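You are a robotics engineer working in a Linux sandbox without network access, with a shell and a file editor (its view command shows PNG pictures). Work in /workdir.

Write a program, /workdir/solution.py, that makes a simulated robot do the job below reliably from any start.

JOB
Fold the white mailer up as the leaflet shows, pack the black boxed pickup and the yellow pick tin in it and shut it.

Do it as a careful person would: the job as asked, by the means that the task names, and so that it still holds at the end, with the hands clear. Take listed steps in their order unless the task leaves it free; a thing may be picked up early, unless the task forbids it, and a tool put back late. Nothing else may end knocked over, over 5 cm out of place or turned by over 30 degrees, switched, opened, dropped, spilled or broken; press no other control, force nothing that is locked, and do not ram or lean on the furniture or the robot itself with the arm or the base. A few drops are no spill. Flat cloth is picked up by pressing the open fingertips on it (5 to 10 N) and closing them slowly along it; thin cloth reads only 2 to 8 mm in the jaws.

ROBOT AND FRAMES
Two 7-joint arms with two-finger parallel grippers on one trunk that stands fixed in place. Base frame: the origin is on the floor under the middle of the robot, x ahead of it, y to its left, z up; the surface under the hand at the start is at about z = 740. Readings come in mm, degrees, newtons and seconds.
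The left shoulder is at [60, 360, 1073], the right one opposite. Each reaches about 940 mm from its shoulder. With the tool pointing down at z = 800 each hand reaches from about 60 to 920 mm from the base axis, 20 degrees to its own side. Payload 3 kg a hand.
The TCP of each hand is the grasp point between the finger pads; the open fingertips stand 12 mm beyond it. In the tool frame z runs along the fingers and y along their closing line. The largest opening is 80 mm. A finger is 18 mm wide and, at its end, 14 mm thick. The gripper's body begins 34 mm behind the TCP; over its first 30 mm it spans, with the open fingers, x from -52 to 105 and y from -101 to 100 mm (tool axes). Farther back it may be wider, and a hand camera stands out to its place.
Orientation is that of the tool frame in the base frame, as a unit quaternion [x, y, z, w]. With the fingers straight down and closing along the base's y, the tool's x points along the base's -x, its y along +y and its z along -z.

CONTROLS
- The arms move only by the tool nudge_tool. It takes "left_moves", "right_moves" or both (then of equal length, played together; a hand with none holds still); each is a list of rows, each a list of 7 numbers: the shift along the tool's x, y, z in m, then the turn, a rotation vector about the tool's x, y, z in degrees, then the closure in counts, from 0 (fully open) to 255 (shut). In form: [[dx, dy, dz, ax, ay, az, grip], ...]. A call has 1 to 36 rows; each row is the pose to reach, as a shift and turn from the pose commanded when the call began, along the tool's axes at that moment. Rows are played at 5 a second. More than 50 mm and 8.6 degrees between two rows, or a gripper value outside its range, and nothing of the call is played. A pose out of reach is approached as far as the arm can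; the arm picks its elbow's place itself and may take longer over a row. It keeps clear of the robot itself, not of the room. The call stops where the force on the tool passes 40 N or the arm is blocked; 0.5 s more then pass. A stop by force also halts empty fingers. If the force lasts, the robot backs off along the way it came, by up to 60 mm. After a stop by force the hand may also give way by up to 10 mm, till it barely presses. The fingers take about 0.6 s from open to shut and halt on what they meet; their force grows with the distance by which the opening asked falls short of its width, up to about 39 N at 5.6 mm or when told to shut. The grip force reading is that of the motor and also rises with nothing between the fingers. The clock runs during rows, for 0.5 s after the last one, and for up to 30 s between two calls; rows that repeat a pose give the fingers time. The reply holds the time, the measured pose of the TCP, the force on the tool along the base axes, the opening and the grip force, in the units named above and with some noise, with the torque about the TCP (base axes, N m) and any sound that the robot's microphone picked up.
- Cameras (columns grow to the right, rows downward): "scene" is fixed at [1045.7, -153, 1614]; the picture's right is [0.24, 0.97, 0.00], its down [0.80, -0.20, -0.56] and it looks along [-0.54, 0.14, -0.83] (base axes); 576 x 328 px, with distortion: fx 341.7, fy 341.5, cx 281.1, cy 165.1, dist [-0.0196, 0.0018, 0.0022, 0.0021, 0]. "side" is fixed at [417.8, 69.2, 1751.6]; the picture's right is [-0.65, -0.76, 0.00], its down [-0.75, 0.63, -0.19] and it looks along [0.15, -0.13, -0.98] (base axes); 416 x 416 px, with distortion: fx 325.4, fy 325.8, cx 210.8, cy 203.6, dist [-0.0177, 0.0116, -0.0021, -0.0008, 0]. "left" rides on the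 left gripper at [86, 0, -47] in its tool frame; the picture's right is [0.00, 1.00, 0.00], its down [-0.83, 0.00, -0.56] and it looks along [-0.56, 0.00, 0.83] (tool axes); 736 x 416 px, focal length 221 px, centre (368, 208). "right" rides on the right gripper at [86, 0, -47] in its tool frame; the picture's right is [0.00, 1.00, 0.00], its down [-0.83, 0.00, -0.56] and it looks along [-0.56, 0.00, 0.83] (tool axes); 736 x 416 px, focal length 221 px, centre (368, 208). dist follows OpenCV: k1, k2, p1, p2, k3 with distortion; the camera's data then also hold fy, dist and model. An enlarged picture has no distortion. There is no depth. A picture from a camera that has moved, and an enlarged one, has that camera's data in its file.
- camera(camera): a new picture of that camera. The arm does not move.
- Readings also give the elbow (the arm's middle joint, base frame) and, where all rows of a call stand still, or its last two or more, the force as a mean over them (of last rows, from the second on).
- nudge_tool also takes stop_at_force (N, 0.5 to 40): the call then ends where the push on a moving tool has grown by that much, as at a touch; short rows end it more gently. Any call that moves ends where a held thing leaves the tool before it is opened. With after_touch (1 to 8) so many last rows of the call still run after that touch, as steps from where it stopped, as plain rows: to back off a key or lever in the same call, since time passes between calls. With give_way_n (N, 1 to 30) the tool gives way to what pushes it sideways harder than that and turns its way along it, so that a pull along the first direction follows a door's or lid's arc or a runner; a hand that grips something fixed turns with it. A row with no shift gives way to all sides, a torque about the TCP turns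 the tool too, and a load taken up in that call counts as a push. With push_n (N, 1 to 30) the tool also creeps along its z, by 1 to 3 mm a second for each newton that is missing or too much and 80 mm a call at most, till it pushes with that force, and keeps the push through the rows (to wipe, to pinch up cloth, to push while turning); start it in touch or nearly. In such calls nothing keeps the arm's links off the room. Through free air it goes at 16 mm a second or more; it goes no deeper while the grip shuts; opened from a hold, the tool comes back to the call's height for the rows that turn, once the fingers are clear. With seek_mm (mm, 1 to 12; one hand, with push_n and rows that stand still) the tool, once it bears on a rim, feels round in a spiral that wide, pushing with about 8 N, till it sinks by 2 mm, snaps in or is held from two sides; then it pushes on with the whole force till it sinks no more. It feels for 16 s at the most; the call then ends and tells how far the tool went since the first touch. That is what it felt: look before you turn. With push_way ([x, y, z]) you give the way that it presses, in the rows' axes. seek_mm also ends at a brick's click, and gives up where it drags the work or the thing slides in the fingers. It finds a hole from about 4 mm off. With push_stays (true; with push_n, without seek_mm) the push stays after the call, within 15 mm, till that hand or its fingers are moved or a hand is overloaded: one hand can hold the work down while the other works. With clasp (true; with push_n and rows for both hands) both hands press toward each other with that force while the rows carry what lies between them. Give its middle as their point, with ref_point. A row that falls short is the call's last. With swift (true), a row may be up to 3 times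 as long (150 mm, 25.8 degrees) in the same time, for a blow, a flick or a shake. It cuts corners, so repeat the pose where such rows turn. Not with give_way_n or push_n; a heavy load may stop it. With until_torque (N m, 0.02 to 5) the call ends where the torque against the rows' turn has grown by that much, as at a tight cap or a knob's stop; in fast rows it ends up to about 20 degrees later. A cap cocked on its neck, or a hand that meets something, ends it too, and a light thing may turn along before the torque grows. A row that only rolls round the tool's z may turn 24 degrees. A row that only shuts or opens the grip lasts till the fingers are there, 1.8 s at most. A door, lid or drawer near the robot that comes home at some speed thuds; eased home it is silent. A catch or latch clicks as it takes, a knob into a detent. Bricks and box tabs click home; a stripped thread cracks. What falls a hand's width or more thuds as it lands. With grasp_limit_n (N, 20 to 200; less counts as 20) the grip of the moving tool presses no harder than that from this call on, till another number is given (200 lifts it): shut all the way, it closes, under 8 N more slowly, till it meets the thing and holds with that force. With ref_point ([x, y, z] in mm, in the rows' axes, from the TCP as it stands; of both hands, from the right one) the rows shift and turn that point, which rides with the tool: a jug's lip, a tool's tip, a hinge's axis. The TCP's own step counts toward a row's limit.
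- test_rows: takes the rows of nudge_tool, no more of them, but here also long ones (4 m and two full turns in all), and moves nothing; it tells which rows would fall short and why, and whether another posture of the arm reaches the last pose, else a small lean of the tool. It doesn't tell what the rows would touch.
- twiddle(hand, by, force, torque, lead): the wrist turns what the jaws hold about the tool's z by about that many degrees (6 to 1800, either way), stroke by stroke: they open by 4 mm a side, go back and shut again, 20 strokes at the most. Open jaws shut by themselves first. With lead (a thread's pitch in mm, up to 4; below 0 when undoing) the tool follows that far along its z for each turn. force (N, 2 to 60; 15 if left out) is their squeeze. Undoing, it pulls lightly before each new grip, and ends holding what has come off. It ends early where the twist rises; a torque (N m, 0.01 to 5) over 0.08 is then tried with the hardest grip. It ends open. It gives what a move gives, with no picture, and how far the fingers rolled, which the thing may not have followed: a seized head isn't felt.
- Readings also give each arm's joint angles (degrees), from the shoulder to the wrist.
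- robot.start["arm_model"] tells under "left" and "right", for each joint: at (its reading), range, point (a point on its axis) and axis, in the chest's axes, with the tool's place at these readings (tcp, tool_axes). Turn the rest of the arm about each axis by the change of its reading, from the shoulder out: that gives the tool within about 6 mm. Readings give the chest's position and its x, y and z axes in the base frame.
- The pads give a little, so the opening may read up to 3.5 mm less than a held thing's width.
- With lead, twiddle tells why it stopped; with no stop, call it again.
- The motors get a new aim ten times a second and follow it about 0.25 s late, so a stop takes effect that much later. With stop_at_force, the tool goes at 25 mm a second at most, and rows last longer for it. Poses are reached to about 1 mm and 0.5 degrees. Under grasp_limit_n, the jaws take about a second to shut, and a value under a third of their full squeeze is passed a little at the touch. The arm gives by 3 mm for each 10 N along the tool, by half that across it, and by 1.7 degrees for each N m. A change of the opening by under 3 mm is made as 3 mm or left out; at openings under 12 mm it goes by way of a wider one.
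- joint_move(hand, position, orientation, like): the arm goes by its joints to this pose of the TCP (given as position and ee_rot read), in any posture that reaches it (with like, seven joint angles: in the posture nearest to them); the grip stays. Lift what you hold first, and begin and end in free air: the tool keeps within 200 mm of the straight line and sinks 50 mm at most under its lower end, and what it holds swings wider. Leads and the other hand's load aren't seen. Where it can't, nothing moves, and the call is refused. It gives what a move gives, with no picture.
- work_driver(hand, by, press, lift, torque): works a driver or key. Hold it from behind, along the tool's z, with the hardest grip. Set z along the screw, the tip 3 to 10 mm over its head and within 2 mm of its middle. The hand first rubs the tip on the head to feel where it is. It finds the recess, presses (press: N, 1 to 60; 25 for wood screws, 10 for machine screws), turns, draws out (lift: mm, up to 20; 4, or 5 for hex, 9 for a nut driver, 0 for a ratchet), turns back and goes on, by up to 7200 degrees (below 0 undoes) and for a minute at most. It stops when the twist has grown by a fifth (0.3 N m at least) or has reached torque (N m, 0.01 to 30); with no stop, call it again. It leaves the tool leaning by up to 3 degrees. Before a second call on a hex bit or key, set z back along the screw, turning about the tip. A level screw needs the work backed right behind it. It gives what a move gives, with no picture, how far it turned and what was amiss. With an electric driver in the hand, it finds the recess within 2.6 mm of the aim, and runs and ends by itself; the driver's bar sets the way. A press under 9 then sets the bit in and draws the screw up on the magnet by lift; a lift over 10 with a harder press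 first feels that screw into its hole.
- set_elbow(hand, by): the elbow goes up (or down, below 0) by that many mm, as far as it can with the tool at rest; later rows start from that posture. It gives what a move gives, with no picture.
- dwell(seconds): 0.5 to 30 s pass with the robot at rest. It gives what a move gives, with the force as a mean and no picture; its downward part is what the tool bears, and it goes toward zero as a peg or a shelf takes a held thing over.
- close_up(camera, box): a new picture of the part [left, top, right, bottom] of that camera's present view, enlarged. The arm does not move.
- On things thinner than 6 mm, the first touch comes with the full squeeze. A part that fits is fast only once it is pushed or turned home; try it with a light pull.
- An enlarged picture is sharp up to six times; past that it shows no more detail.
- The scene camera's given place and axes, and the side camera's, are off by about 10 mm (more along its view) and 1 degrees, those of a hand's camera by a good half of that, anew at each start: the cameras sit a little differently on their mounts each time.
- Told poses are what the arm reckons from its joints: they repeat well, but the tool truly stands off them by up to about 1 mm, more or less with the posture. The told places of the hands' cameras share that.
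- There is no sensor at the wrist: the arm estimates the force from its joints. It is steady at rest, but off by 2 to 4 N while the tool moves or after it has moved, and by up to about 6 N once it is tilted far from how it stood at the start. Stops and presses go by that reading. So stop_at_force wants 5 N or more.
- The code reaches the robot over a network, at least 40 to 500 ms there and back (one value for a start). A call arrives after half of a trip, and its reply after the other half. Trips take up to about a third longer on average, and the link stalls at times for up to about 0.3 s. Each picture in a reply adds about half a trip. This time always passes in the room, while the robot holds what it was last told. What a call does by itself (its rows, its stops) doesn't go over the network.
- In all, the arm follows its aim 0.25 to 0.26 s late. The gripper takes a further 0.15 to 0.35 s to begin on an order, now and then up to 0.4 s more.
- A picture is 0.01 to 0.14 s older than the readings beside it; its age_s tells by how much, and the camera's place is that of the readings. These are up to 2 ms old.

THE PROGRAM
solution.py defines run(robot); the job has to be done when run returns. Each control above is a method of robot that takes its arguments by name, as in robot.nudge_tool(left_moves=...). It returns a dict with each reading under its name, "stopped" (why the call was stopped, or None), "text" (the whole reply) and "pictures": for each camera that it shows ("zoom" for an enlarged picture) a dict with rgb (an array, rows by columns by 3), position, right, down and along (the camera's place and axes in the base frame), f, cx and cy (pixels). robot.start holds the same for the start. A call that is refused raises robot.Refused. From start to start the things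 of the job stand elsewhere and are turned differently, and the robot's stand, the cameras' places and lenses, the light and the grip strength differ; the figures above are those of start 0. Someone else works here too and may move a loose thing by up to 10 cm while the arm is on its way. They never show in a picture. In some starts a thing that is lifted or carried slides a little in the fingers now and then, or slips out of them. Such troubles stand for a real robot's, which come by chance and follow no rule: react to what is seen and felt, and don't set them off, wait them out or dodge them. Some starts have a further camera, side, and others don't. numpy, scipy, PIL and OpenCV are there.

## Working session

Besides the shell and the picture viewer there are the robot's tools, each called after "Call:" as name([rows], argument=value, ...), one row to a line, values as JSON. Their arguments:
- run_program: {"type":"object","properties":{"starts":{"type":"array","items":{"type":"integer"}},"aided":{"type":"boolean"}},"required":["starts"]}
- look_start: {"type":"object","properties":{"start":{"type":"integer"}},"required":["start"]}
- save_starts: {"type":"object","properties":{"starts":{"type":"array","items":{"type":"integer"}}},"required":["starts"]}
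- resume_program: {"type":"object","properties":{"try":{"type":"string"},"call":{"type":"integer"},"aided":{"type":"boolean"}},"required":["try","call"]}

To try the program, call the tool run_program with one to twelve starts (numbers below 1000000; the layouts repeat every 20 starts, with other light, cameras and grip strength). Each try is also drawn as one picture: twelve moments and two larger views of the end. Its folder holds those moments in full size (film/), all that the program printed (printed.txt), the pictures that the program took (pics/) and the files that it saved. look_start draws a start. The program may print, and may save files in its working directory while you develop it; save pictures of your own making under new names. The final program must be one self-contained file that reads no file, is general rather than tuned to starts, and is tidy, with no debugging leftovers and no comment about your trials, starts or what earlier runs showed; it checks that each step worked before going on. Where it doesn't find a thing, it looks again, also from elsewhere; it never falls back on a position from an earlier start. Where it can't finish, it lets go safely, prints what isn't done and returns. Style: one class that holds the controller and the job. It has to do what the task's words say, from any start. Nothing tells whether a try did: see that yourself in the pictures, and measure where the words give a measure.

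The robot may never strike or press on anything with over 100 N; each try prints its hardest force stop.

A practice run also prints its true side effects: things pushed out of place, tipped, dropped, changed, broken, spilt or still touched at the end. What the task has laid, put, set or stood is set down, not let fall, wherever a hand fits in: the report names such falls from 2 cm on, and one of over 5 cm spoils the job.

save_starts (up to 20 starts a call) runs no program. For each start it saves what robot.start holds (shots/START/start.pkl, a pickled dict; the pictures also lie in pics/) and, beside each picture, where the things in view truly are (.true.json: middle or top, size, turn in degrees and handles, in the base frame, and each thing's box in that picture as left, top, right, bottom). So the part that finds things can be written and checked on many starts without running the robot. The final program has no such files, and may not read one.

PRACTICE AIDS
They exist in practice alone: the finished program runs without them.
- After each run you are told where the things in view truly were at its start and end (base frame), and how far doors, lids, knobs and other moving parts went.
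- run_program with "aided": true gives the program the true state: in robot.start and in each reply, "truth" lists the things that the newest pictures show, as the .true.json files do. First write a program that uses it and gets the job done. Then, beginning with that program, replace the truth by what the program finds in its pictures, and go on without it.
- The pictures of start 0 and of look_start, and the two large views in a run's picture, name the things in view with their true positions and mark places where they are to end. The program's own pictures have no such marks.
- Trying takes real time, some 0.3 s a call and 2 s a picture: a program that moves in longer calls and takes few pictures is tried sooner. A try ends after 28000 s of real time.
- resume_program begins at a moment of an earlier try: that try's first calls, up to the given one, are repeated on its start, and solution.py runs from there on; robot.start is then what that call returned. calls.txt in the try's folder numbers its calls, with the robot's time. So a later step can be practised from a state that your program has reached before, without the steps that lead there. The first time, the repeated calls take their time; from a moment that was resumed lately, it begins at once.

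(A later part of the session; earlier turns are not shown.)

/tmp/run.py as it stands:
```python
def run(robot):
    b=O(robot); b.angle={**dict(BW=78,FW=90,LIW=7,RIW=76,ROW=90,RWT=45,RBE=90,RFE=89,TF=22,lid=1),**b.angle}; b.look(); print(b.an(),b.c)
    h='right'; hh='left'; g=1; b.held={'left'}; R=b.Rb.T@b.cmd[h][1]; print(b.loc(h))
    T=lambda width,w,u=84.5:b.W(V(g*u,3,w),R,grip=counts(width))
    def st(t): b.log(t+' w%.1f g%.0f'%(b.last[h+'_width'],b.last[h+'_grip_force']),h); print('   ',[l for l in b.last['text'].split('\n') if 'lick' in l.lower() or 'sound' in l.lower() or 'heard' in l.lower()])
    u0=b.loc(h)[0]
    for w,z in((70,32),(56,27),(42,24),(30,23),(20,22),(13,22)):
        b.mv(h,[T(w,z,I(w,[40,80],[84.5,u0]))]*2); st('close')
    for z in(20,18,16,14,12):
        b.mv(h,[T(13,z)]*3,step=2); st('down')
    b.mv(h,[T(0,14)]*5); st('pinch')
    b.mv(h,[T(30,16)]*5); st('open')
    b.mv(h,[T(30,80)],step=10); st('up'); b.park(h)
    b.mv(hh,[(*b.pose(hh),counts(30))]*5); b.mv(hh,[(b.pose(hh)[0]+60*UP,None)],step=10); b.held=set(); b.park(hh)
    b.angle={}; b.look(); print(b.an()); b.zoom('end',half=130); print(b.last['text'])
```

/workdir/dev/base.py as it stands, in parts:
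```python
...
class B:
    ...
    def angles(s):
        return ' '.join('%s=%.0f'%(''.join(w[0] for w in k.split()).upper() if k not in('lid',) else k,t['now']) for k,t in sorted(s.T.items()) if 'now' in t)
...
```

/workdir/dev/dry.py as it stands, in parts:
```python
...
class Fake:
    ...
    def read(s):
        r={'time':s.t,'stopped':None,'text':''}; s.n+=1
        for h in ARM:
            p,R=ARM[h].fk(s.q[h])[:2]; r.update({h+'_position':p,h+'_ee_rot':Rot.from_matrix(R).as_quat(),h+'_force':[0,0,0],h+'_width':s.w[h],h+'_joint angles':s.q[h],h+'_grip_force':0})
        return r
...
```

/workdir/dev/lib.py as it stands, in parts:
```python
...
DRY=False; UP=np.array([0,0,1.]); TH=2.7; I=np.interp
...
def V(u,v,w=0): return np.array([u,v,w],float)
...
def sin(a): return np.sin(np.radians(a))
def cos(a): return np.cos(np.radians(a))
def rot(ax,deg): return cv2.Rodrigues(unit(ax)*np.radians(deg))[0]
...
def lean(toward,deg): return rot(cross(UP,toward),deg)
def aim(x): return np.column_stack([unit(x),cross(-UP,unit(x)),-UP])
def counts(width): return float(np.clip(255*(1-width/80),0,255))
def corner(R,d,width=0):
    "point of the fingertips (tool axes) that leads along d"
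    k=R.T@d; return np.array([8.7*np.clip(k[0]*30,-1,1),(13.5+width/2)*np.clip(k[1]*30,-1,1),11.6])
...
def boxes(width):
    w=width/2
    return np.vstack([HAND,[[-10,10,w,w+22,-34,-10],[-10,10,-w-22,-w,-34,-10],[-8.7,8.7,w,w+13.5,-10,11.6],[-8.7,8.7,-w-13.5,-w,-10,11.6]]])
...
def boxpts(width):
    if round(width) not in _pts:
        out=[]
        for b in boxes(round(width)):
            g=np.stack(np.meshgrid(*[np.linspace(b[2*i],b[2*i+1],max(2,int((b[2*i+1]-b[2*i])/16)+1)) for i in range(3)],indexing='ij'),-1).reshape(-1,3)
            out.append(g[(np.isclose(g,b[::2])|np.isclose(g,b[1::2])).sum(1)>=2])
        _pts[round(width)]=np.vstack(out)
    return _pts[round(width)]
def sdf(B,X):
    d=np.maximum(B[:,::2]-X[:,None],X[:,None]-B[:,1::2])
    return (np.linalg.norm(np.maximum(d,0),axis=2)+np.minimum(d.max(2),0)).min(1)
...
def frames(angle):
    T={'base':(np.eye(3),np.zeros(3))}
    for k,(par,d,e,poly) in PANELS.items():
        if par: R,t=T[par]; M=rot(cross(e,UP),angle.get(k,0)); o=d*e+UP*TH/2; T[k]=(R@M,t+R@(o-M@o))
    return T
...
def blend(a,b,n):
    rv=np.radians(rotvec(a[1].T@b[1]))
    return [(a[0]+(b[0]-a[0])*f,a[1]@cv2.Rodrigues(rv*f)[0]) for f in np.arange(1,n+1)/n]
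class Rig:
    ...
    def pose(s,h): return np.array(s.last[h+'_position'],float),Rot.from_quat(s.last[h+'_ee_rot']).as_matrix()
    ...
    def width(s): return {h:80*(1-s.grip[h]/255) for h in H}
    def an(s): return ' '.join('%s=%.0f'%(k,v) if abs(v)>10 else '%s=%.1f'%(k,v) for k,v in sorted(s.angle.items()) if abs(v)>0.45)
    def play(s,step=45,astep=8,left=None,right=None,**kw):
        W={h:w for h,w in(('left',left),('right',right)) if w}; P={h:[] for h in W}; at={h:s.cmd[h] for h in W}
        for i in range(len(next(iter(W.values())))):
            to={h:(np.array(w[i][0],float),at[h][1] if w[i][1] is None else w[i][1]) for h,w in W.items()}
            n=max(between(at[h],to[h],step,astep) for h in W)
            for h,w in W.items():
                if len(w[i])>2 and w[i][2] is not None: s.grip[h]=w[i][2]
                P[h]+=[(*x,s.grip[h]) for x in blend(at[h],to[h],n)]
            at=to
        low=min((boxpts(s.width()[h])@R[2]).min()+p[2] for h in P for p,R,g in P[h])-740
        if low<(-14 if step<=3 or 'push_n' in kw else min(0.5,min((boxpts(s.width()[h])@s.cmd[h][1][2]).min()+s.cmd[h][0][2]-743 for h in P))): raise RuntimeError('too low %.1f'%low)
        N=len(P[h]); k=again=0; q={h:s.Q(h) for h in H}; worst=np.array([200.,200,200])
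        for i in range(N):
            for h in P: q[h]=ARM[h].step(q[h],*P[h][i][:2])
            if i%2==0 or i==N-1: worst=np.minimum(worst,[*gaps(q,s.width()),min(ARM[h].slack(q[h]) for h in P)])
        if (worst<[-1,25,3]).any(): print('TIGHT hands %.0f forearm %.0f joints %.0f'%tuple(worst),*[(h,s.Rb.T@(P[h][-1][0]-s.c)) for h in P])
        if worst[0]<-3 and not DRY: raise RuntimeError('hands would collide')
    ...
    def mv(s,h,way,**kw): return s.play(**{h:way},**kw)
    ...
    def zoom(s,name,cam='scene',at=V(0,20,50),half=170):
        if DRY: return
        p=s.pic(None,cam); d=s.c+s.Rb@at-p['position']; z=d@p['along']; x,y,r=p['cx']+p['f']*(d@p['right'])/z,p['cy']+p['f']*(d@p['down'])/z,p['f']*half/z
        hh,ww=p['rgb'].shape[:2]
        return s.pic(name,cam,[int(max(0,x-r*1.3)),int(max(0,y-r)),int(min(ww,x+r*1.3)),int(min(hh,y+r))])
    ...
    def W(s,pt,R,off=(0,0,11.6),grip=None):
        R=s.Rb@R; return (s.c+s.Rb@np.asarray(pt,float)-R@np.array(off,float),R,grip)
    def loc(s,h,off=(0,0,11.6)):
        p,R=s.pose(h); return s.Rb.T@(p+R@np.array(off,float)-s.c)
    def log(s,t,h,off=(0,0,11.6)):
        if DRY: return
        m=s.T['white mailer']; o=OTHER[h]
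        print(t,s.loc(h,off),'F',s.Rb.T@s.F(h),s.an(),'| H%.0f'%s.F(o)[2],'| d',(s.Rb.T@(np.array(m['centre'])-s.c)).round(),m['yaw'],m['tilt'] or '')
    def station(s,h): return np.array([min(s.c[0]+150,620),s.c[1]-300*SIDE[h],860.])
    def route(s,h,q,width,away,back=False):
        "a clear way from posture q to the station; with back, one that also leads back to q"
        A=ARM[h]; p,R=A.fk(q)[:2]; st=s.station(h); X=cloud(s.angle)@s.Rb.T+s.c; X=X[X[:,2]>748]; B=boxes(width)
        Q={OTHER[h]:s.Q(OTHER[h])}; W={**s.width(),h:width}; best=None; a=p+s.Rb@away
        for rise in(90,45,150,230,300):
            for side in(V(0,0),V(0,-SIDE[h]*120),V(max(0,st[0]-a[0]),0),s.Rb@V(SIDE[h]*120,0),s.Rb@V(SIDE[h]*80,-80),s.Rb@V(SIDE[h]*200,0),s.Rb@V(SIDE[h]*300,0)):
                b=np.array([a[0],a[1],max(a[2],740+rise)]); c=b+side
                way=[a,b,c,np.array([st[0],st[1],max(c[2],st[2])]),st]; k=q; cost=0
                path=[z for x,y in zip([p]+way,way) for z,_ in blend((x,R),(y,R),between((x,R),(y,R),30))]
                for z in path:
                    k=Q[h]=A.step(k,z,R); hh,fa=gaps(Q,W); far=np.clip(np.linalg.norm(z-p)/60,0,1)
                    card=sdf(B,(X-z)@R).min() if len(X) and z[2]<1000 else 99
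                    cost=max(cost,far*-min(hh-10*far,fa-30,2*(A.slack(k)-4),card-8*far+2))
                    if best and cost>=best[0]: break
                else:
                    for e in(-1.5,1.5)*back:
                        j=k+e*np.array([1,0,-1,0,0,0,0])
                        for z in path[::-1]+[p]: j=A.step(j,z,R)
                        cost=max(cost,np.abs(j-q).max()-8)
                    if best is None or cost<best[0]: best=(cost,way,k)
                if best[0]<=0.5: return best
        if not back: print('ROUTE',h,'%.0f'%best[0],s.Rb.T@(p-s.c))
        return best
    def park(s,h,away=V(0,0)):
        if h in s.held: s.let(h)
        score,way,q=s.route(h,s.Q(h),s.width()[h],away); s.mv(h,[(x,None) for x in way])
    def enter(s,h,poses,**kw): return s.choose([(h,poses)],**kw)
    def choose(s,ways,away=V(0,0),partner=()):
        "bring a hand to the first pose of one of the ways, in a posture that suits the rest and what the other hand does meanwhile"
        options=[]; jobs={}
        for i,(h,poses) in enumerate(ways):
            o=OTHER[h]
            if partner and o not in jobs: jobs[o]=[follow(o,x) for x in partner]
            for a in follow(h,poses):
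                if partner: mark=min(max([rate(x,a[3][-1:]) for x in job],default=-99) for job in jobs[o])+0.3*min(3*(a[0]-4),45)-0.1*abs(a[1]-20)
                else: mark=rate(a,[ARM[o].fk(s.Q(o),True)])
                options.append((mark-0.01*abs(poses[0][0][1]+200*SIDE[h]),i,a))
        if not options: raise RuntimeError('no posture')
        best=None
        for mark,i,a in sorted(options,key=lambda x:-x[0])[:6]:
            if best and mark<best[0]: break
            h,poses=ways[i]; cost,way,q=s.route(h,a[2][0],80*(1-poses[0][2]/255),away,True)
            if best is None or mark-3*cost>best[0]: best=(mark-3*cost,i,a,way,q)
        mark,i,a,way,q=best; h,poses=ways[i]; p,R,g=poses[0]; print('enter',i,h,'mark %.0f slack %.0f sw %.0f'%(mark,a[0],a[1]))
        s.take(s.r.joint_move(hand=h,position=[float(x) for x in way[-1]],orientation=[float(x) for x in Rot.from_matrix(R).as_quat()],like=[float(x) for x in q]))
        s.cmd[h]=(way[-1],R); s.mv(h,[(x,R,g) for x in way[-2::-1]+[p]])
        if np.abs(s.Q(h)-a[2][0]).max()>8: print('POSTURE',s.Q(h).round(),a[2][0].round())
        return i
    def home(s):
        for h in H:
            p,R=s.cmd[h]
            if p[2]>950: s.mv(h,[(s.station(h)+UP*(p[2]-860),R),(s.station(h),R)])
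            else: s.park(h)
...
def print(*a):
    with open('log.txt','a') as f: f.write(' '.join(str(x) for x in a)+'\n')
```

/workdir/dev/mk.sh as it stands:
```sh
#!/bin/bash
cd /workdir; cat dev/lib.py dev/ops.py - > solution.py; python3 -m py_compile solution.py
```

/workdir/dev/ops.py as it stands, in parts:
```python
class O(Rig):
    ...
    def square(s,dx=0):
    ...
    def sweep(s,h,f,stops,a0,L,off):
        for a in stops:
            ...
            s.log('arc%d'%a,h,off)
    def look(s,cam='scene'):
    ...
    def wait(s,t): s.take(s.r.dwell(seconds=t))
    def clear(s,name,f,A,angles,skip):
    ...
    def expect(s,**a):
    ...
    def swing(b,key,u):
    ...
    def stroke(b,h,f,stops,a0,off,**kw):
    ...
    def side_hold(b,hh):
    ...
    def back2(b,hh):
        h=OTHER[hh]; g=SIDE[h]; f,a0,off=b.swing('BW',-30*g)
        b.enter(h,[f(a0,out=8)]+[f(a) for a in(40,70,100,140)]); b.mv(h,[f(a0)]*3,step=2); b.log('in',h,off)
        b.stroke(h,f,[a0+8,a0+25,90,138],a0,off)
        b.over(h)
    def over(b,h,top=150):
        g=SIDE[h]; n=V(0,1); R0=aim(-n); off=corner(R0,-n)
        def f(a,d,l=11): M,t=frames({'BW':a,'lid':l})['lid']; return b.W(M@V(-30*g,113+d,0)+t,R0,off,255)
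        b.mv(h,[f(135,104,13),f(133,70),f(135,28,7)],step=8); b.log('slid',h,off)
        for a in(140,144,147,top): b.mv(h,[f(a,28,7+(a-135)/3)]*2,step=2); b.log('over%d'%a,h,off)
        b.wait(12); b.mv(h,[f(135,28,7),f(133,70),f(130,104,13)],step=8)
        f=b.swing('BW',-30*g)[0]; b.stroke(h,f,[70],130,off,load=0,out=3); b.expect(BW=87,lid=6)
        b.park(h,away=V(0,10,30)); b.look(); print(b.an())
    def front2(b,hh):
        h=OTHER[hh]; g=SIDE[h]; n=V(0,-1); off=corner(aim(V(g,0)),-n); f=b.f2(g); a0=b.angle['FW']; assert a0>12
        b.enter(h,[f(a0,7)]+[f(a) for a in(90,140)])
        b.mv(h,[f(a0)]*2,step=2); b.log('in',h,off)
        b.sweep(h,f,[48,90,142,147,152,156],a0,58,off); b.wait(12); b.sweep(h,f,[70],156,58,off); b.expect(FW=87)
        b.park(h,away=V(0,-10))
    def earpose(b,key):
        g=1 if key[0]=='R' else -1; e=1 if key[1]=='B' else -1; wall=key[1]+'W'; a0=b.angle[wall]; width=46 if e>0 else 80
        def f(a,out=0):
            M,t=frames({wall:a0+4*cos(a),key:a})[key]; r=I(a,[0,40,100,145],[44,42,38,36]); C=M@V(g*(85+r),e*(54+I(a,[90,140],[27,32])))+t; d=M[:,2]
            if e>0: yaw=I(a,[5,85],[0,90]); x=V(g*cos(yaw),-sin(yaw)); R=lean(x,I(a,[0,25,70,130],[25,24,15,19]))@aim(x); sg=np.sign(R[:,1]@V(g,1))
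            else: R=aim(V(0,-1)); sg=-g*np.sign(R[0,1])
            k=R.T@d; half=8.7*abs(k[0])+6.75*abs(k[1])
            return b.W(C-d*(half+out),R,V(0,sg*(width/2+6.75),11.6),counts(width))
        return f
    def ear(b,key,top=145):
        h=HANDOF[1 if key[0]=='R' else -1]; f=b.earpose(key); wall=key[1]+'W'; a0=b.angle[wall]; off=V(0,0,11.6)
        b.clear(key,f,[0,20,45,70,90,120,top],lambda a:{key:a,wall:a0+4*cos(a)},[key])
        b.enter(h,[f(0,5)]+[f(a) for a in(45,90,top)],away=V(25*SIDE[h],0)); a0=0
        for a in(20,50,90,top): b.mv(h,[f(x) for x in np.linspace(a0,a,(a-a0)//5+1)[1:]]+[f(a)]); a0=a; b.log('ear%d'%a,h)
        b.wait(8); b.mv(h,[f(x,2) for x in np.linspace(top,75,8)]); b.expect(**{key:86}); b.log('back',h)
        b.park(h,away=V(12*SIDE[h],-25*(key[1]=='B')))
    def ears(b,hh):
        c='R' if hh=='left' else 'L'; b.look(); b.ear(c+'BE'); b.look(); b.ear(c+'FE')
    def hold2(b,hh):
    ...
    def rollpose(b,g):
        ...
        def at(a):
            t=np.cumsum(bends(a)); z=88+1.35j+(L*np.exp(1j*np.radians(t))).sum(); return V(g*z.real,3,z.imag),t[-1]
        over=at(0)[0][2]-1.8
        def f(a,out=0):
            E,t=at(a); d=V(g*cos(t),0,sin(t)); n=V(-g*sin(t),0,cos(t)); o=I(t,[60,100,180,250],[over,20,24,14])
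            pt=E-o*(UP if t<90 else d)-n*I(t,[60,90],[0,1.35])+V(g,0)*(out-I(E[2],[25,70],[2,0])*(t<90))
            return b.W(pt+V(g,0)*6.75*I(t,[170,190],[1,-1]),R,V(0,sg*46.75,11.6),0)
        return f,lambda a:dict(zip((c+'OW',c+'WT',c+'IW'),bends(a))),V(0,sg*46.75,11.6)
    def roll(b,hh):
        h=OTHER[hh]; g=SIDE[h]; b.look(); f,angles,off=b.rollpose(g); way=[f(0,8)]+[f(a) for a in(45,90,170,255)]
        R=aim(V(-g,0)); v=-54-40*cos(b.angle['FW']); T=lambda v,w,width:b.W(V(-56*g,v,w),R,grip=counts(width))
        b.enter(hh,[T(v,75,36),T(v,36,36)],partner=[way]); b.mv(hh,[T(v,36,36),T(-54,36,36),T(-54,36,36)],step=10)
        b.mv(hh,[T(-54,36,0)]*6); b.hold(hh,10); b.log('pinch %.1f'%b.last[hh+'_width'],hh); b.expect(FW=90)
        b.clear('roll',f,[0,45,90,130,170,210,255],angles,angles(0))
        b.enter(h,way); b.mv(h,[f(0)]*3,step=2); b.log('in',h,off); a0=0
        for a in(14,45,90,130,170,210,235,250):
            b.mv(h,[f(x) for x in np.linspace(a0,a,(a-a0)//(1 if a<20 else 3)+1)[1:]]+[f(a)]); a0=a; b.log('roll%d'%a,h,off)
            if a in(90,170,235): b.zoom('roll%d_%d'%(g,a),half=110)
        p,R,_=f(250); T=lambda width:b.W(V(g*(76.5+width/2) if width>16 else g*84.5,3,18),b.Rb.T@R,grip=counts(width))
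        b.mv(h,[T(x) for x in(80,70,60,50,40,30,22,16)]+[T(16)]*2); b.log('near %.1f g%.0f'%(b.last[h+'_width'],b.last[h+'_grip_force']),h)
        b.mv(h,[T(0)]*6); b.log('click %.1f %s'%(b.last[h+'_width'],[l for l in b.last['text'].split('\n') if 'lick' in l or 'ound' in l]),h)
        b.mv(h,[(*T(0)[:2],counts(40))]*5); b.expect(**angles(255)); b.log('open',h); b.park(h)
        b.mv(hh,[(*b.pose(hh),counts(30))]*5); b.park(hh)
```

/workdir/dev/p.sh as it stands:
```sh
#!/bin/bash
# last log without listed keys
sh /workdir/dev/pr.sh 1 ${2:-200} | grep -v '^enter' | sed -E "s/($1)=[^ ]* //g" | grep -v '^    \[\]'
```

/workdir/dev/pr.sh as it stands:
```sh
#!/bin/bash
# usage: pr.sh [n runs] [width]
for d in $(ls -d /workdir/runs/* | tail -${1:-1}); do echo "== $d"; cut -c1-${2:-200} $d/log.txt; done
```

```bash
cd /workdir
python3 - <<'EOF'
s=open('dev/ops.py').read()
a=s.index("    def over(b,h"); z=s.index("    def front2")
s=s[:a]+"""    def over(b,h,back,top=149):
        g=SIDE[h]; n=V(0,1); R0=aim(-n); off=corner(R0,-n)
        def f(a,d,l=11): M,t=frames({'BW':a,'lid':l})['lid']; return b.W(M@V(-30*g,113+d,0)+t,R0,off,255)
        b.mv(h,[f(135,104,13),f(133,70),f(135,13,5)],step=8); b.log('slid',h,off)
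        for a in(142,146,top): b.mv(h,[f(a,13,5+(a-135)/4)]*2,step=2); b.log('over%d'%a,h,off)
        b.wait(12); b.mv(h,[f(135,13,5),f(133,70),f(130,104,13)],step=8)
        b.stroke(h,back,[75],130,off,load=0,out=3); b.expect(BW=87,lid=6)
        b.park(h,away=V(0,10,30)); b.look(); print(b.an())
"""+s[z:]
s=s.replace("b.over(h)\n","b.over(h,f)\n").replace("[48,90,142,147,152,156],a0,58,off); b.wait(12); b.sweep(h,f,[70],156","[48,90,142,152],a0,58,off); b.wait(12); b.sweep(h,f,[72],152")
s=s.replace("""        b.enter(h,[f(0,5)]+[f(a) for a in(45,90,top)],away=V(25*SIDE[h],0)); a0=0""","""        a0=int(min(0,b.angle.get(key,0))); b.enter(h,[f(a0,5)]+[f(a) for a in(45,90,top)],away=V(25*SIDE[h],0))""")
a=s.index("        for a in(14,45,90,130,170,210,235,250):")
s=s[:a]+"""        for a in(14,90,170,210):
            b.mv(h,[f(x) for x in np.linspace(a0,a,(a-a0)//(1 if a<20 else 3)+1)[1:]]+[f(a)]); a0=a; b.log('roll%d'%a,h,off)
        R=b.Rb.T@f(0)[1]; u0=abs(b.loc(h)[0]); T=lambda width,w,u=85:b.W(V(g*u,7,w),R,grip=counts(width))
        def st(t): b.log(t+' w%.1f g%.0f'%(b.last[h+'_width'],b.last[h+'_grip_force']),h); print('   ',[l for l in b.last['text'].split('\\n') if 'lick' in l.lower() or 'sound' in l.lower() or 'heard' in l.lower()])
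        b.mv(h,[T(w,z,I(w,[40,80],[85,u0])) for w,z in((70,32),(56,27),(44,22),(32,19),(22,18),(15,18),(15,18),(15,18))]); st('close')
        for z in(14,11,8): b.mv(h,[T(15,z)]*3,step=2); st('down')
        b.mv(h,[T(0,8)]*5); st('pinch')
        b.mv(h,[T(30,9)]*5); st('open')
        b.mv(h,[T(30,80)],step=10); b.expect(**angles(255)); st('up'); b.park(h)
        b.mv(hh,[(*b.pose(hh),counts(30))]*5); b.mv(hh,[(b.pose(hh)[0]+45*UP,None)],step=10); b.cmd[hh]=b.pose(hh); b.held=set(); b.park(hh)
"""
s=s.replace("V(g*z.real,3,z.imag)","V(g*z.real,7,z.imag)")
open('dev/ops.py','w').write(s)
EOF
sh dev/mk.sh <<'EOF'
def run(robot):
    b=O(robot); b.look(); b.held={'left'}; b.grip['right']=255
    b.angle.update(BW=0,lid=0,TF=22); f=b.swing('BW',-30)[0]; b.angle.update(FW=18,RIW=10); b.over('right',f); b.front2('left'); b.ears('left'); b.park('left'); b.roll('left'); b.look(); print(b.an()); b.zoom('end',half=130)
EOF
```

```text
(no output)
```

Call:
resume_program(try="070_start6", call=181, aided=true)

```text
start 6: the program crashed; ended at 550 s after 60 calls; force stops 1, the hardest at 242 N; side effects: mailer front is still touched; pick tin is still touched; picture: runs/076_start6/film.png
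truly, at the start (base frame, mm): white mailer middle [446.0, -60.0, 741.0], turned -70.0 degrees; black boxed pickup middle [505.0, 352.0, 749.0], turned -18.0 degrees; white mailer inside top [450.0, -59.0, 743.0], turned -70.0 degrees; yellow pick tin middle [467.0, -352.0, 748.0], turned -100.0 degrees; white mailer right inner wall middle [510.0, -232.0, 741.0], turned to 0.0 degrees (shut 90.0, open 0.0); white mailer right wall top middle [498.0, -202.0, 741.0], turned to 0.0 degrees (shut 90.0, open 0.0); white mailer left lid wing middle [568.0, 89.0, 741.0], turned to 0.0 degrees (shut 90.0, open 0.0); white mailer right outer wall middle [487.0, -171.0, 741.0], turned to -0.0 degrees (shut 90.0, open 0.0); white mailer right back ear middle [561.0, -134.0, 741.0], turned to 0.0 degrees (shut 90.0, open 0.0); white mailer left back ear middle [486.0, 70.0, 741.0], turned to 0.0 degrees (shut 90.0, open 0.0); white mailer right front ear middle [407.0, -191.0, 741.0], turned to -0.0 degrees (shut 90.0, open 0.0); white mailer lid middle [602.0, -3.0, 741.0], turned to -0.0 degrees (shut 90.0, open 0.0); white mailer tuck flap middle [675.0, 24.0, 741.0], turned to -0.0 degrees (shut 90.0, open 0.0); white mailer right lid wing middle [636.0, -96.0, 741.0], turned to 0.0 degrees (shut 90.0, open 0.0); white mailer back wall middle [525.0, -31.0, 741.0], turned to -0.0 degrees (shut 90.0, open 0.0); white mailer left outer wall middle [406.0, 50.0, 741.0], turned to -0.0 degrees (shut 90.0, open 0.0)
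truly, at the end (base frame, mm): white mailer middle [447.0, -23.0, 742.0], turned -93.0 degrees; black boxed pickup middle [505.0, 352.0, 749.0], turned -18.0 degrees; white mailer inside top [451.0, -24.0, 743.0], turned -93.0 degrees; yellow pick tin middle [465.0, -353.0, 748.0], turned -98.0 degrees; white mailer left front ear middle [394.0, 87.0, 770.0], turned to -9.4 degrees (shut 90.0, open 0.0); white mailer front wall middle [393.0, -21.0, 771.0], turned to 90.0 degrees (shut 90.0, open 0.0); white mailer right inner wall middle [438.0, -206.0, 748.0], turned to 10.4 degrees (shut 90.0, open 0.0); white mailer left outer wall middle [452.0, 95.0, 742.0], turned to 0.2 degrees (shut 90.0, open 0.0); white mailer left wall top middle [453.0, 127.0, 742.0], turned to -1.4 degrees (shut 90.0, open 0.0); white mailer right wall top middle [440.0, -174.0, 742.0], turned to 1.0 degrees (shut 90.0, open 0.0); white mailer back wall middle [505.0, -26.0, 771.0], turned to 80.5 degrees (shut 90.0, open 0.0); white mailer left back ear middle [515.0, 82.0, 768.0], turned to -13.2 degrees (shut 90.0, open 0.0); white mailer right front ear middle [413.0, -107.0, 770.0], turned to 90.7 degrees (shut 90.0, open 0.0); white mailer left inner wall middle [455.0, 159.0, 745.0], turned to 7.3 degrees (shut 90.0, open 0.0); white mailer left lid wing middle [523.0, 72.0, 852.0], turned to 0.0 degrees (shut 90.0, open 0.0); white mailer lid middle [519.0, -27.0, 852.0], turned to 0.5 degrees (shut 90.0, open 0.0)
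truly, parts that move: white mailer right inner wall turns from 90 (shut) to 0 (open) degrees: 0 at the start, 0 to 10.5 on the way, 10.4 at the end; white mailer right wall top turns from 90 (shut) to 0 (open) degrees: 0 at the start, -0.2 to 1.9 on the way, 1 at the end; white mailer left lid wing turns from 90 (shut) to 0 (open) degrees: 0 at the start, 0 to 0 on the way, 0 at the end; white mailer right outer wall turns from 90 (shut) to 0 (open) degrees: -0 at the start, -5.6 to 0.2 on the way, 0 at the end; white mailer right back ear turns from 90 (shut) to 0 (open) degrees: 0 at the start, -27.8 to 25.3 on the way, 14 at the end; white mailer left back ear turns from 90 (shut) to 0 (open) degrees: 0 at the start, -27.8 to 0 on the way, -13.2 at the end; white mailer right front ear turns from 90 (shut) to 0 (open) degrees: -0 at the start, -22 to 153.5 on the way, 90.7 at the end; white mailer lid turns from 90 (shut) to 0 (open) degrees: -0 at the start, -0 to 13.7 on the way, 0.5 at the end
Traceback (most recent call last):
  File "solution.py", line 513, in run
    b.angle.update(BW=0,lid=0,TF=22); f=b.swing('BW',-30)[0]; b.angle.update(FW=18,RIW=10); b.over('right',f); b.front2('left'); b.ears('left'); b.park('left'); b.roll('left'); b.look(); print(b.an()); b.zoom('end',half=130)
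                                                                                                                                                                 ~~~~~~^^^^^^^^
  File "solution.py", line 500, in roll
    b.enter(h,way); b.mv(h,[f(0)]*3,step=2); b.log('in',h,off); a0=0
    ~~~~~~~^^^^^^^
  File "solution.py", line 271, in enter
    def enter(s,h,poses,**kw): return s.choose([(h,poses)],**kw)
                                      ~~~~~~~~^^^^^^^^^^^^^^^^^^
  File "solution.py", line 290, in choose
    s.cmd[h]=(way[-1],R); s.mv(h,[(x,R,g) for x in way[-2::-1]+[p]])
                          ~~~~^^^^^^^^^^^^^^^^^^^^^^^^^^^^^^^^^^^^^^
  File "solution.py", line 214, in mv
    def mv(s,h,way,**kw): return s.play(**{h:way},**kw)
                                 ~~~~~~^^^^^^^^^^^^^^^^
  File "solution.py", line 210, in play
    if not kw.get('stop_at_force') and not s.soft: raise RuntimeError('stop')
                                                   ^^^^^^^^^^^^^^^^^^^^^^^^^^
RuntimeError: stop
```

```bash
cd /workdir; sh dev/p.sh 'LIW|LWT|RLW|LFE|LBE|TF|LOW'
```

```text
== /workdir/runs/076_start6
slid [-30.    3.4  52.7] F [-0.9 -1.1  2.4] BW=136 FW=18 RBE=-3.0 RIW=10.0 lid=4.6 | H15 | d [0. 3. 1.] -98.0 
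over142 [-29.9  -0.9  47.5] F [0.9 0.6 4.9] BW=141 FW=18 RBE=-7.7 RIW=10.0 lid=7.0 | H15 | d [0. 3. 1.] -98.0 
over146 [-30.1  -3.9  43.9] F [1.3 0.6 8.5] BW=144 FW=18 RBE=-14 RIW=10.0 lid=9.7 | H15 | d [0. 3. 1.] -98.0 
over149 [-29.7  -5.3  41.6] F [-0.4  2.6  6.1] BW=146 FW=18 RBE=-19 RIW=10.0 lid=11 | H15 | d [0. 3. 1.] -98.0 
arc75 [-30.3  96.3 189.6] F [-0.3 -0.7 -0.6] BW=88 FW=18 RBE=-13 RIW=10.0 lid=1.5 | H15 | d [0. 2. 2.] -98.0 
BW=88 FW=18 RBE=-13 RIW=10 lid=1.5
in [ -61.9 -107.4    6.4] F [-0.5 -2.8 -1.2] BW=88 FW=18 RBE=-13 RIW=10 lid=1.5 | H15 | d [ 0. -0.  2.] -98.0 
arc48 [-62.2 -90.7  35. ] F [ 0.5 -5.9 -2.3] BW=88 FW=45 RBE=-13 RIW=10 lid=1.5 | H15 | d [-0.  1.  6.] -97.0 
arc90 [-61.5 -53.4  49.8] F [ 0.1 -3.4 -1.6] BW=88 FW=89 RBE=-13 RIW=10 lid=1.5 | H15 | d [-0.  2.  4.] -97.0 
arc142 [-62.3 -16.3  33.7] F [ 0.9 -3.6  7.9] BW=88 FW=138 RBE=-13 RFE=-3.1 RIW=10 lid=1.5 | H15 | d [-0.  2.  1.] -97.0 
arc152 [-62.1 -13.2  29.4] F [ 3.6 -5.3 12.7] BW=88 FW=143 RBE=-13 RFE=-11 RIW=10 lid=1.5 | H14 | d [-0.  2.  1.] -97.0 
arc72 [-62.1 -70.3  48.4] F [-2.5 -0.3 -1.2] BW=88 FW=87 RBE=-13 RFE=-9.4 RIW=10 lid=1.5 | H15 | d [-0.  2.  2.] -97.0 
ear20 [120.9  17.6  27.9] F [ 5.5 -1.2 -0.5] BW=85 FW=87 RBE=25 RFE=-9.4 RIW=10 lid=1.5 | H15 | d [-6.  7.  4.] -95.0 1
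ear50 [94.8  7.7 28. ] F [-0.5  0.1 -0.5] BW=83 FW=87 RBE=14 RFE=-9.4 RIW=10 lid=1.5 | H14 | d [-6.  7.  2.] -95.0 
ear90 [63.3 15.7 29.8] F [-0.8 -1.4 -0.7] BW=83 FW=87 RBE=14 RFE=-9.4 RIW=10 lid=1.5 | H14 | d [-5.  7.  2.] -95.0 
ear145 [32.2 26.1 35.8] F [-0.6 -1.6 -0.7] BW=83 FW=87 RBE=14 RFE=-9.4 RIW=10 lid=1.0 | H14 | d [-5.  7.  2.] -95.0 
back [76.1 12.7 28.8] F [-2.1 -1.2 -0.9] BW=83 FW=87 RBE=14 RFE=-9.4 RIW=10 lid=1.0 | H14 | d [-5.  7.  2.] -95.0 
ear20 [176.6 -50.4  28.5] F [-0.7 -2.9  0.5] BW=83 FW=95 RBE=14 RFE=15 RIW=10 lid=1.0 | H14 | d [0. 2. 2.] -95.0 
ear50 [168.9 -31.   29. ] F [ 5.1 -4.3  2. ] BW=83 FW=100 RBE=14 RFE=39 RIW=10 ROW=-5.6 RWT=1.9 lid=1.0 | H17 | d [0. 4. 4.] -94.0 1
ear90 [140.7 -16.8  30.6] F [ 3.6 -1.6  0.3] BW=83 FW=92 RBE=14 RFE=93 RIW=10 ROW=-1.2 RWT=1.1 lid=1.0 | H17 | d [-6. 10.  2.] -93.0 
ear145 [109.6 -27.4  36.9] F [ 1.2 -0.7 -0.2] BW=83 FW=78 RBE=14 RFE=154 RIW=10 RWT=1.1 lid=1.0 | H15 | d [-5.  8.  2.] -93.0 
back [153.4 -19.9  29.7] F [-0.9 -1.5 -1.2] BW=83 FW=77 RBE=14 RFE=91 RIW=10 RWT=1.1 lid=1.0 | H15 | d [-5.  8.  2.] -93.0 
pinch 2.7 [-56.2 -53.7  36.4] F [-0.9 -4.9 10.7] BW=81 FW=90 RBE=14 RFE=91 RIW=10 RWT=1.0 lid=0.5 | H-2 | d [-1.  0.  2.] -93.0 
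STOP stopped in row 9 (right hand): the force on the tool passed its limit at 242 N (the readings are from after th
```

```bash
cd /workdir
python3 - <<'EOF'
s=open('dev/lib.py').read()
s=s.replace("""                P[h]+=[(*x,s.grip[h]) for x in blend(at[h],to[h],n)]
""","""            F=list(np.arange(1,n+1)/n)
            for h in W:
                z0,z1=[(boxpts(s.width()[h])@R[2]).min()+p[2]-740 for p,R in(at[h],to[h])]
                if z1<60 and z0-z1>6:
                    F=[0]
                    while F[-1]<1: F.append(min(1,F[-1]+min(1/n,max(6,0.4*(z0+(z1-z0)*F[-1]-20))/(z0-z1))))
                    F=F[1:]
            for h in W: P[h]+=[(*x,s.grip[h]) for x in blend(at[h],to[h],F)]
""").replace("for f in np.arange(1,n+1)/n]","for f in (n if isinstance(n,list) else np.arange(1,n+1)/n)]")
s=s.replace("X=X[X[:,2]>748]; B=boxes(width)","X=np.vstack([X[X[:,2]>748],s.loose()]); B=boxes(width)")
s=s.replace("""    def station(s,h)""","""    def loose(s):
        out=[np.zeros((0,3))]
        for k,a,b in(('black boxed pickup',44,20),('yellow pick tin',22,22)):
            if k in s.T: out.append(np.array([V(x,y,9) for x in np.linspace(-a,a,8) for y in np.linspace(-b,b,5)])@rot(UP,s.T[k]['yaw']).T+s.T[k]['centre'])
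        return np.vstack(out)
    def station(s,h)""")
s=s.replace("""        options=[]; jobs={}
""","""        options=[]; jobs={}; L=s.loose()
        if len(L) and max(min(sdf(boxes(80*(1-x[2]/255)),(L-x[0])@x[1]).min() for x in poses) for h,poses in ways)<4: raise RuntimeError('item in the way')
""")
open('dev/lib.py','w').write(s)
s=open('dev/ops.py').read()
s=s.replace("back,top=149","back,top=146.5").replace("for a in(142,146,top)","for a in(142,top)")
a=s.index("    def earpose"); z=s.index("    def ears(")
s=s[:a]+"""    def earpose(b,key):
        g=1 if key[0]=='R' else -1; e=1 if key[1]=='B' else -1; wall=key[1]+'W'; a0=b.angle[wall]; width=46 if e>0 else 60
        def f(a,out=0):
            M,t=frames({wall:I(a,[0,40,90],[a0,a0,86]),key:a})[key]; r=I(a,[0,40,100,145],[42,41,38,36]); C=M@V(g*(85+r),e*(54+I(a,[0,70,100,145],[24,30,30,27] if e>0 else [19,26,27,22])))+t; d=M[:,2]
            if e>0: yaw=I(a,[5,85],[0,90]); x=V(g*cos(yaw),-sin(yaw)); R=lean(x,I(a,[0,25,70,130],[27,24,15,19]))@aim(x); sg=np.sign(R[:,1]@V(g,1))
            else: R=lean(V(0,-1),I(a,[40,90],[8,0]))@aim(V(0,-1)); sg=-g*np.sign(R[0,1])
            k=R.T@d; half=8.7*abs(k[0])+6.75*abs(k[1])
            return b.W(C-d*(half+out),R,V(0,sg*(width/2+6.75),11.6),counts(width))
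        return f
    def ear(b,key,top=145):
        h=HANDOF[1 if key[0]=='R' else -1]; f=b.earpose(key); wall=key[1]+'W'; w0=b.angle[wall]; off=V(0,0,11.6); a0=int(min(0,b.angle.get(key,0)))
        b.clear(key,lambda a:f(a,10*(a==a0)),[a0,1,20,45,70,90,120,top],lambda a:{key:a,wall:w0},[key])
        b.enter(h,[f(a0,10)]+[f(a) for a in(45,90,top)],away=V(25*SIDE[h],0)); b.log('in',h)
        for a in(20,50,90,top): b.mv(h,[f(x) for x in np.linspace(a0,a,(a-a0)//5+2)]+[f(a)],step=5); a0=a; b.log('ear%d'%a,h)
        b.wait(8); b.mv(h,[f(x,2) for x in np.linspace(top,75,8)]); b.expect(**{key:86}); b.log('back',h)
        b.park(h,away=V(12*SIDE[h],-25*(key[1]=='B')))
"""+s[z:]
s=s.replace("return b.W(pt+V(g,0)*6.75*I(t,[170,190],[1,-1]),R,V(0,sg*46.75,11.6),0)","width=I(a,[20,120],[12,80]); return b.W(pt+V(g,0)*6.75*I(t,[170,190],[1,-1]),R,V(0,sg*(width/2+6.75),11.6),counts(width))")
open('dev/ops.py','w').write(s)
EOF
sh dev/mk.sh <<'EOF'
def run(robot):
    b=O(robot); b.look()
    if DRY: b.home(); b.square(10); b.angle.update(FW=87,BW=87,RIW=10,TF=22,RBE=-10,RFE=-9); b.side_hold('left')
    else:
        b.held={'left'}; b.grip['right']=255
        b.angle.update(BW=0,lid=0,TF=22); f=b.swing('BW',-30)[0]; b.angle.update(FW=18,RIW=10); b.over('right',f); b.front2('left')
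    b.ears('left'); b.park('left'); b.roll('left'); b.look(); print(b.an()); b.zoom('end',half=130)
EOF
Q=clear N=99 python3 dev/dry.py 6
```

```text
6 t=168 calls=60 
   clear RBE -10:-12RLW 1:6RLW 20:12RFE 45:5FW 70:6lid 90:4lid 120:8lid 145:2lid 
   clear RFE -9:12RFE 1:6FW 20:7FW 45:8FW 70:15RFE 90:14RBE 120:15RBE 145:12RFE 
   clear roll 0:19RLW 45:15TF 90:3RLW 130:-0RLW 170:-3TF 210:-3RLW 255:-3RLW 
   BW=87 FW=90 RBE=86 RFE=86 RIW=90 ROW=90 RWT=90 TF=22 4
```

```bash
cd /workdir; python3 - <<'EOF'
s=open('dev/ops.py').read()
s=s.replace("width=46 if e>0 else 60","width=80 if e>0 else 60").replace("V(g*z.real,7,z.imag)","V(g*z.real,-3,z.imag)").replace("b.W(V(g*u,7,w)","b.W(V(g*u,-3,w)").replace("V(-56*g,v,w)","V(-68*g,v,w)")
s=s.replace("R,grip=counts(width))\n        b.enter(hh","R,grip=counts(width))\n        b.enter(hh").replace("68,n=18","68,n=14")
s=s.replace("[24,30,30,27] if e>0","[25,32,31,29] if e>0").replace("[27,24,15,19]","[25,22,17,22]")
open('dev/ops.py','w').write(s)
EOF
sh dev/mk.sh <<'EOF'
def run(robot):
    b=O(robot); b.look()
    if DRY: b.home(); b.square(10); b.angle.update(FW=87,BW=87,RIW=10,TF=22,RBE=-10,RFE=-9,LBE=-10,LFE=-9); b.side_hold('left')
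    else:
        b.held={'left'}; b.grip['right']=255
        b.angle.update(BW=0,lid=0,TF=22); f=b.swing('BW',-30)[0]; b.angle.update(FW=18,RIW=10); b.over('right',f); b.front2('left')
    b.ears('left'); b.park('left'); b.hold2('right'); b.ears('right'); b.park('right'); b.roll('left'); b.look(); print(b.an()); b.roll('right'); b.look(); print(b.an()); b.zoom('end',half=130)
EOF
Q=clear N=99 python3 dev/dry.py 6
```

```text
6 t=301 calls=107 
   clear RBE -10:5RLW 1:11RLW 20:-0RFE 45:-2FW 70:13FW 90:8lid 120:10lid 145:4lid 
   clear RFE -9:12RFE 1:6FW 20:7FW 45:8FW 70:15RFE 90:14RBE 120:15RBE 145:12RFE 
   clear LBE -10:5LLW 1:11LLW 20:-0LFE 45:-2FW 70:12lid 90:8lid 120:10lid 145:4lid 
   clear LFE -9:12LFE 1:6FW 20:7FW 45:8FW 70:15LFE 90:14LBE 120:15LBE 145:12LFE 
   clear roll 0:29RLW 45:23TF 90:11RLW 130:10RLW 170:7TF 210:7lid 255:2RIW 
   BW=87 FW=90 LBE=86 LFE=86 RBE=86 RFE=86 RIW=90 ROW=90 RWT=90 TF=22 
   clear roll 0:29LLW 45:28TF 90:13LLW 130:10LLW 170:7TF 210:7LLW 255:2LIW 
   BW=87 FW=90 LBE=86 LFE=86 LIW=90 LOW=90 LWT=90 RBE=86 RFE=86 RIW=90 ROW=90 RWT=90 TF=22 8
```

```bash
cd /workdir; t=$(python3 -c "t=open('solution.py').read(); open('/tmp/run.py','w').write(t[t.index('def run(robot)'):])"); sed -i 's/\[25,32,31,29\] if e>0/[28,34,33,31] if e>0/; s/I(a,\[0,25,70,130\],\[25,22,17,22\])/I(a,[0,20,45,70,130],[24,17,12,16,24])/' dev/ops.py; sh dev/mk.sh < /tmp/run.py; Q=clear N=99 python3 dev/dry.py 6 | grep BE.-10
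```

```text
   clear RBE -10:5RLW 1:9RLW 20:0RLW 45:1FW 70:11lid 90:7lid 120:11lid 145:5FW 
   clear LBE -10:5LLW 1:9LLW 20:0LLW 45:1FW 70:11lid 90:7lid 120:11lid 145:5FW 
```

```bash
cd /workdir; python3 - <<'EOF'
s=open('dev/ops.py').read()
s=s.replace("; width=80 if e>0 else 60\n        def f(a,out=0):\n","\n        def f(a,out=0):\n            width=I(a,[0,40],[80,50]) if e>0 else 60\n").replace("I(a,[0,20,45,70,130],[24,17,12,16,24])","I(a,[0,25,70,130],[25,22,15,22])").replace("[28,34,33,31] if e>0","[27,32,32,30] if e>0")
open('dev/ops.py','w').write(s)
EOF
sh dev/mk.sh < /tmp/run.py; Q=clear N=99 python3 dev/dry.py 6 | grep BE.-10
```

```text
   clear RBE -10:5RLW 1:11RLW 20:10RLW 45:8FW 70:6lid 90:6RLW 120:9lid 145:4lid 
   clear LBE -10:5LLW 1:11LLW 20:10LLW 45:8FW 70:6lid 90:6LLW 120:9lid 145:4lid 
```

Call:
resume_program(try="070_start6", call=181, aided=true)

```text
start 6: the program ran to its end; ended at 756 s after 142 calls; force stops 0; side effects: none; picture: runs/077_start6/film.png
truly, at the start (base frame, mm): white mailer middle [446.0, -60.0, 741.0], turned -70.0 degrees; black boxed pickup middle [505.0, 352.0, 749.0], turned -18.0 degrees; white mailer inside top [450.0, -59.0, 743.0], turned -70.0 degrees; yellow pick tin middle [467.0, -352.0, 748.0], turned -100.0 degrees; white mailer right inner wall middle [510.0, -232.0, 741.0], turned to 0.0 degrees (shut 90.0, open 0.0); white mailer right wall top middle [498.0, -202.0, 741.0], turned to 0.0 degrees (shut 90.0, open 0.0); white mailer left lid wing middle [568.0, 89.0, 741.0], turned to 0.0 degrees (shut 90.0, open 0.0); white mailer right outer wall middle [487.0, -171.0, 741.0], turned to -0.0 degrees (shut 90.0, open 0.0); white mailer right back ear middle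 [561.0, -134.0, 741.0], turned to 0.0 degrees (shut 90.0, open 0.0); white mailer left back ear middle [486.0, 70.0, 741.0], turned to 0.0 degrees (shut 90.0, open 0.0); white mailer right front ear middle [407.0, -191.0, 741.0], turned to -0.0 degrees (shut 90.0, open 0.0); white mailer lid middle [602.0, -3.0, 741.0], turned to -0.0 degrees (shut 90.0, open 0.0); white mailer tuck flap middle [675.0, 24.0, 741.0], turned to -0.0 degrees (shut 90.0, open 0.0); white mailer right lid wing middle [636.0, -96.0, 741.0], turned to 0.0 degrees (shut 90.0, open 0.0); white mailer back wall middle [525.0, -31.0, 741.0], turned to -0.0 degrees (shut 90.0, open 0.0); white mailer left outer wall middle [406.0, 50.0, 741.0], turned to -0.0 degrees (shut 90.0, open 0.0)
truly, at the end (base frame, mm): white mailer middle [452.0, -8.0, 742.0], turned -101.0 degrees; black boxed pickup middle [505.0, 352.0, 749.0], turned -18.0 degrees; yellow pick tin middle [467.0, -352.0, 748.0], turned -100.0 degrees; white mailer right lid wing middle [508.0, -119.0, 851.0], turned to 0.0 degrees (shut 90.0, open 0.0); white mailer left inner wall middle [476.0, 120.0, 804.0], turned to 61.9 degrees (shut 90.0, open 0.0); white mailer left wall top middle [478.0, 130.0, 775.0], turned to 22.2 degrees (shut 90.0, open 0.0); white mailer left outer wall middle [473.0, 104.0, 757.0], turned to 30.9 degrees (shut 90.0, open 0.0); white mailer right inner wall middle [419.0, -188.0, 746.0], turned to 9.2 degrees (shut 90.0, open 0.0); white mailer right back ear middle [472.0, -101.0, 774.0], turned to 83.4 degrees (shut 90.0, open 0.0); white mailer right wall top middle [425.0, -157.0, 742.0], turned to -1.1 degrees (shut 90.0, open 0.0); white mailer right outer wall middle [431.0, -124.0, 742.0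], turned to 0.1 degrees (shut 90.0, open 0.0); white mailer lid middle [526.0, -22.0, 851.0], turned to 0.1 degrees (shut 90.0, open 0.0); white mailer tuck flap middle [531.0, -23.0, 928.0], turned to 21.6 degrees (shut 90.0, open 0.0); white mailer right front ear middle [396.0, -99.0, 772.0], turned to 51.5 degrees (shut 90.0, open 0.0); white mailer back wall middle [511.0, -19.0, 771.0], turned to 79.0 degrees (shut 90.0, open 0.0); mailer leaflet middle [859.0, -50.0, 873.0], turned -88.0 degrees
truly, parts that move: white mailer right inner wall turns from 90 (shut) to 0 (open) degrees: 0 at the start, 0 to 12.4 on the way, 9.2 at the end; white mailer right wall top turns from 90 (shut) to 0 (open) degrees: 0 at the start, -3.4 to 2.1 on the way, -1.1 at the end; white mailer left lid wing turns from 90 (shut) to 0 (open) degrees: 0 at the start, 0 to 1.5 on the way, 1.1 at the end; white mailer right outer wall turns from 90 (shut) to 0 (open) degrees: -0 at the start, -20.8 to 4.4 on the way, 0.1 at the end; white mailer right back ear turns from 90 (shut) to 0 (open) degrees: 0 at the start, -21.7 to 141.6 on the way, 83.4 at the end; white mailer left back ear turns from 90 (shut) to 0 (open) degrees: 0 at the start, -21.7 to 145.4 on the way, 85.1 at the end; white mailer right front ear turns from 90 (shut) to 0 (open) degrees: -0 at the start, -23.5 to 92.1 on the way, 51.5 at the end; white mailer lid turns from 90 (shut) to 0 (open) degrees: -0 at the start, -0 to 13.7 on the way, 0.1 at the end
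```

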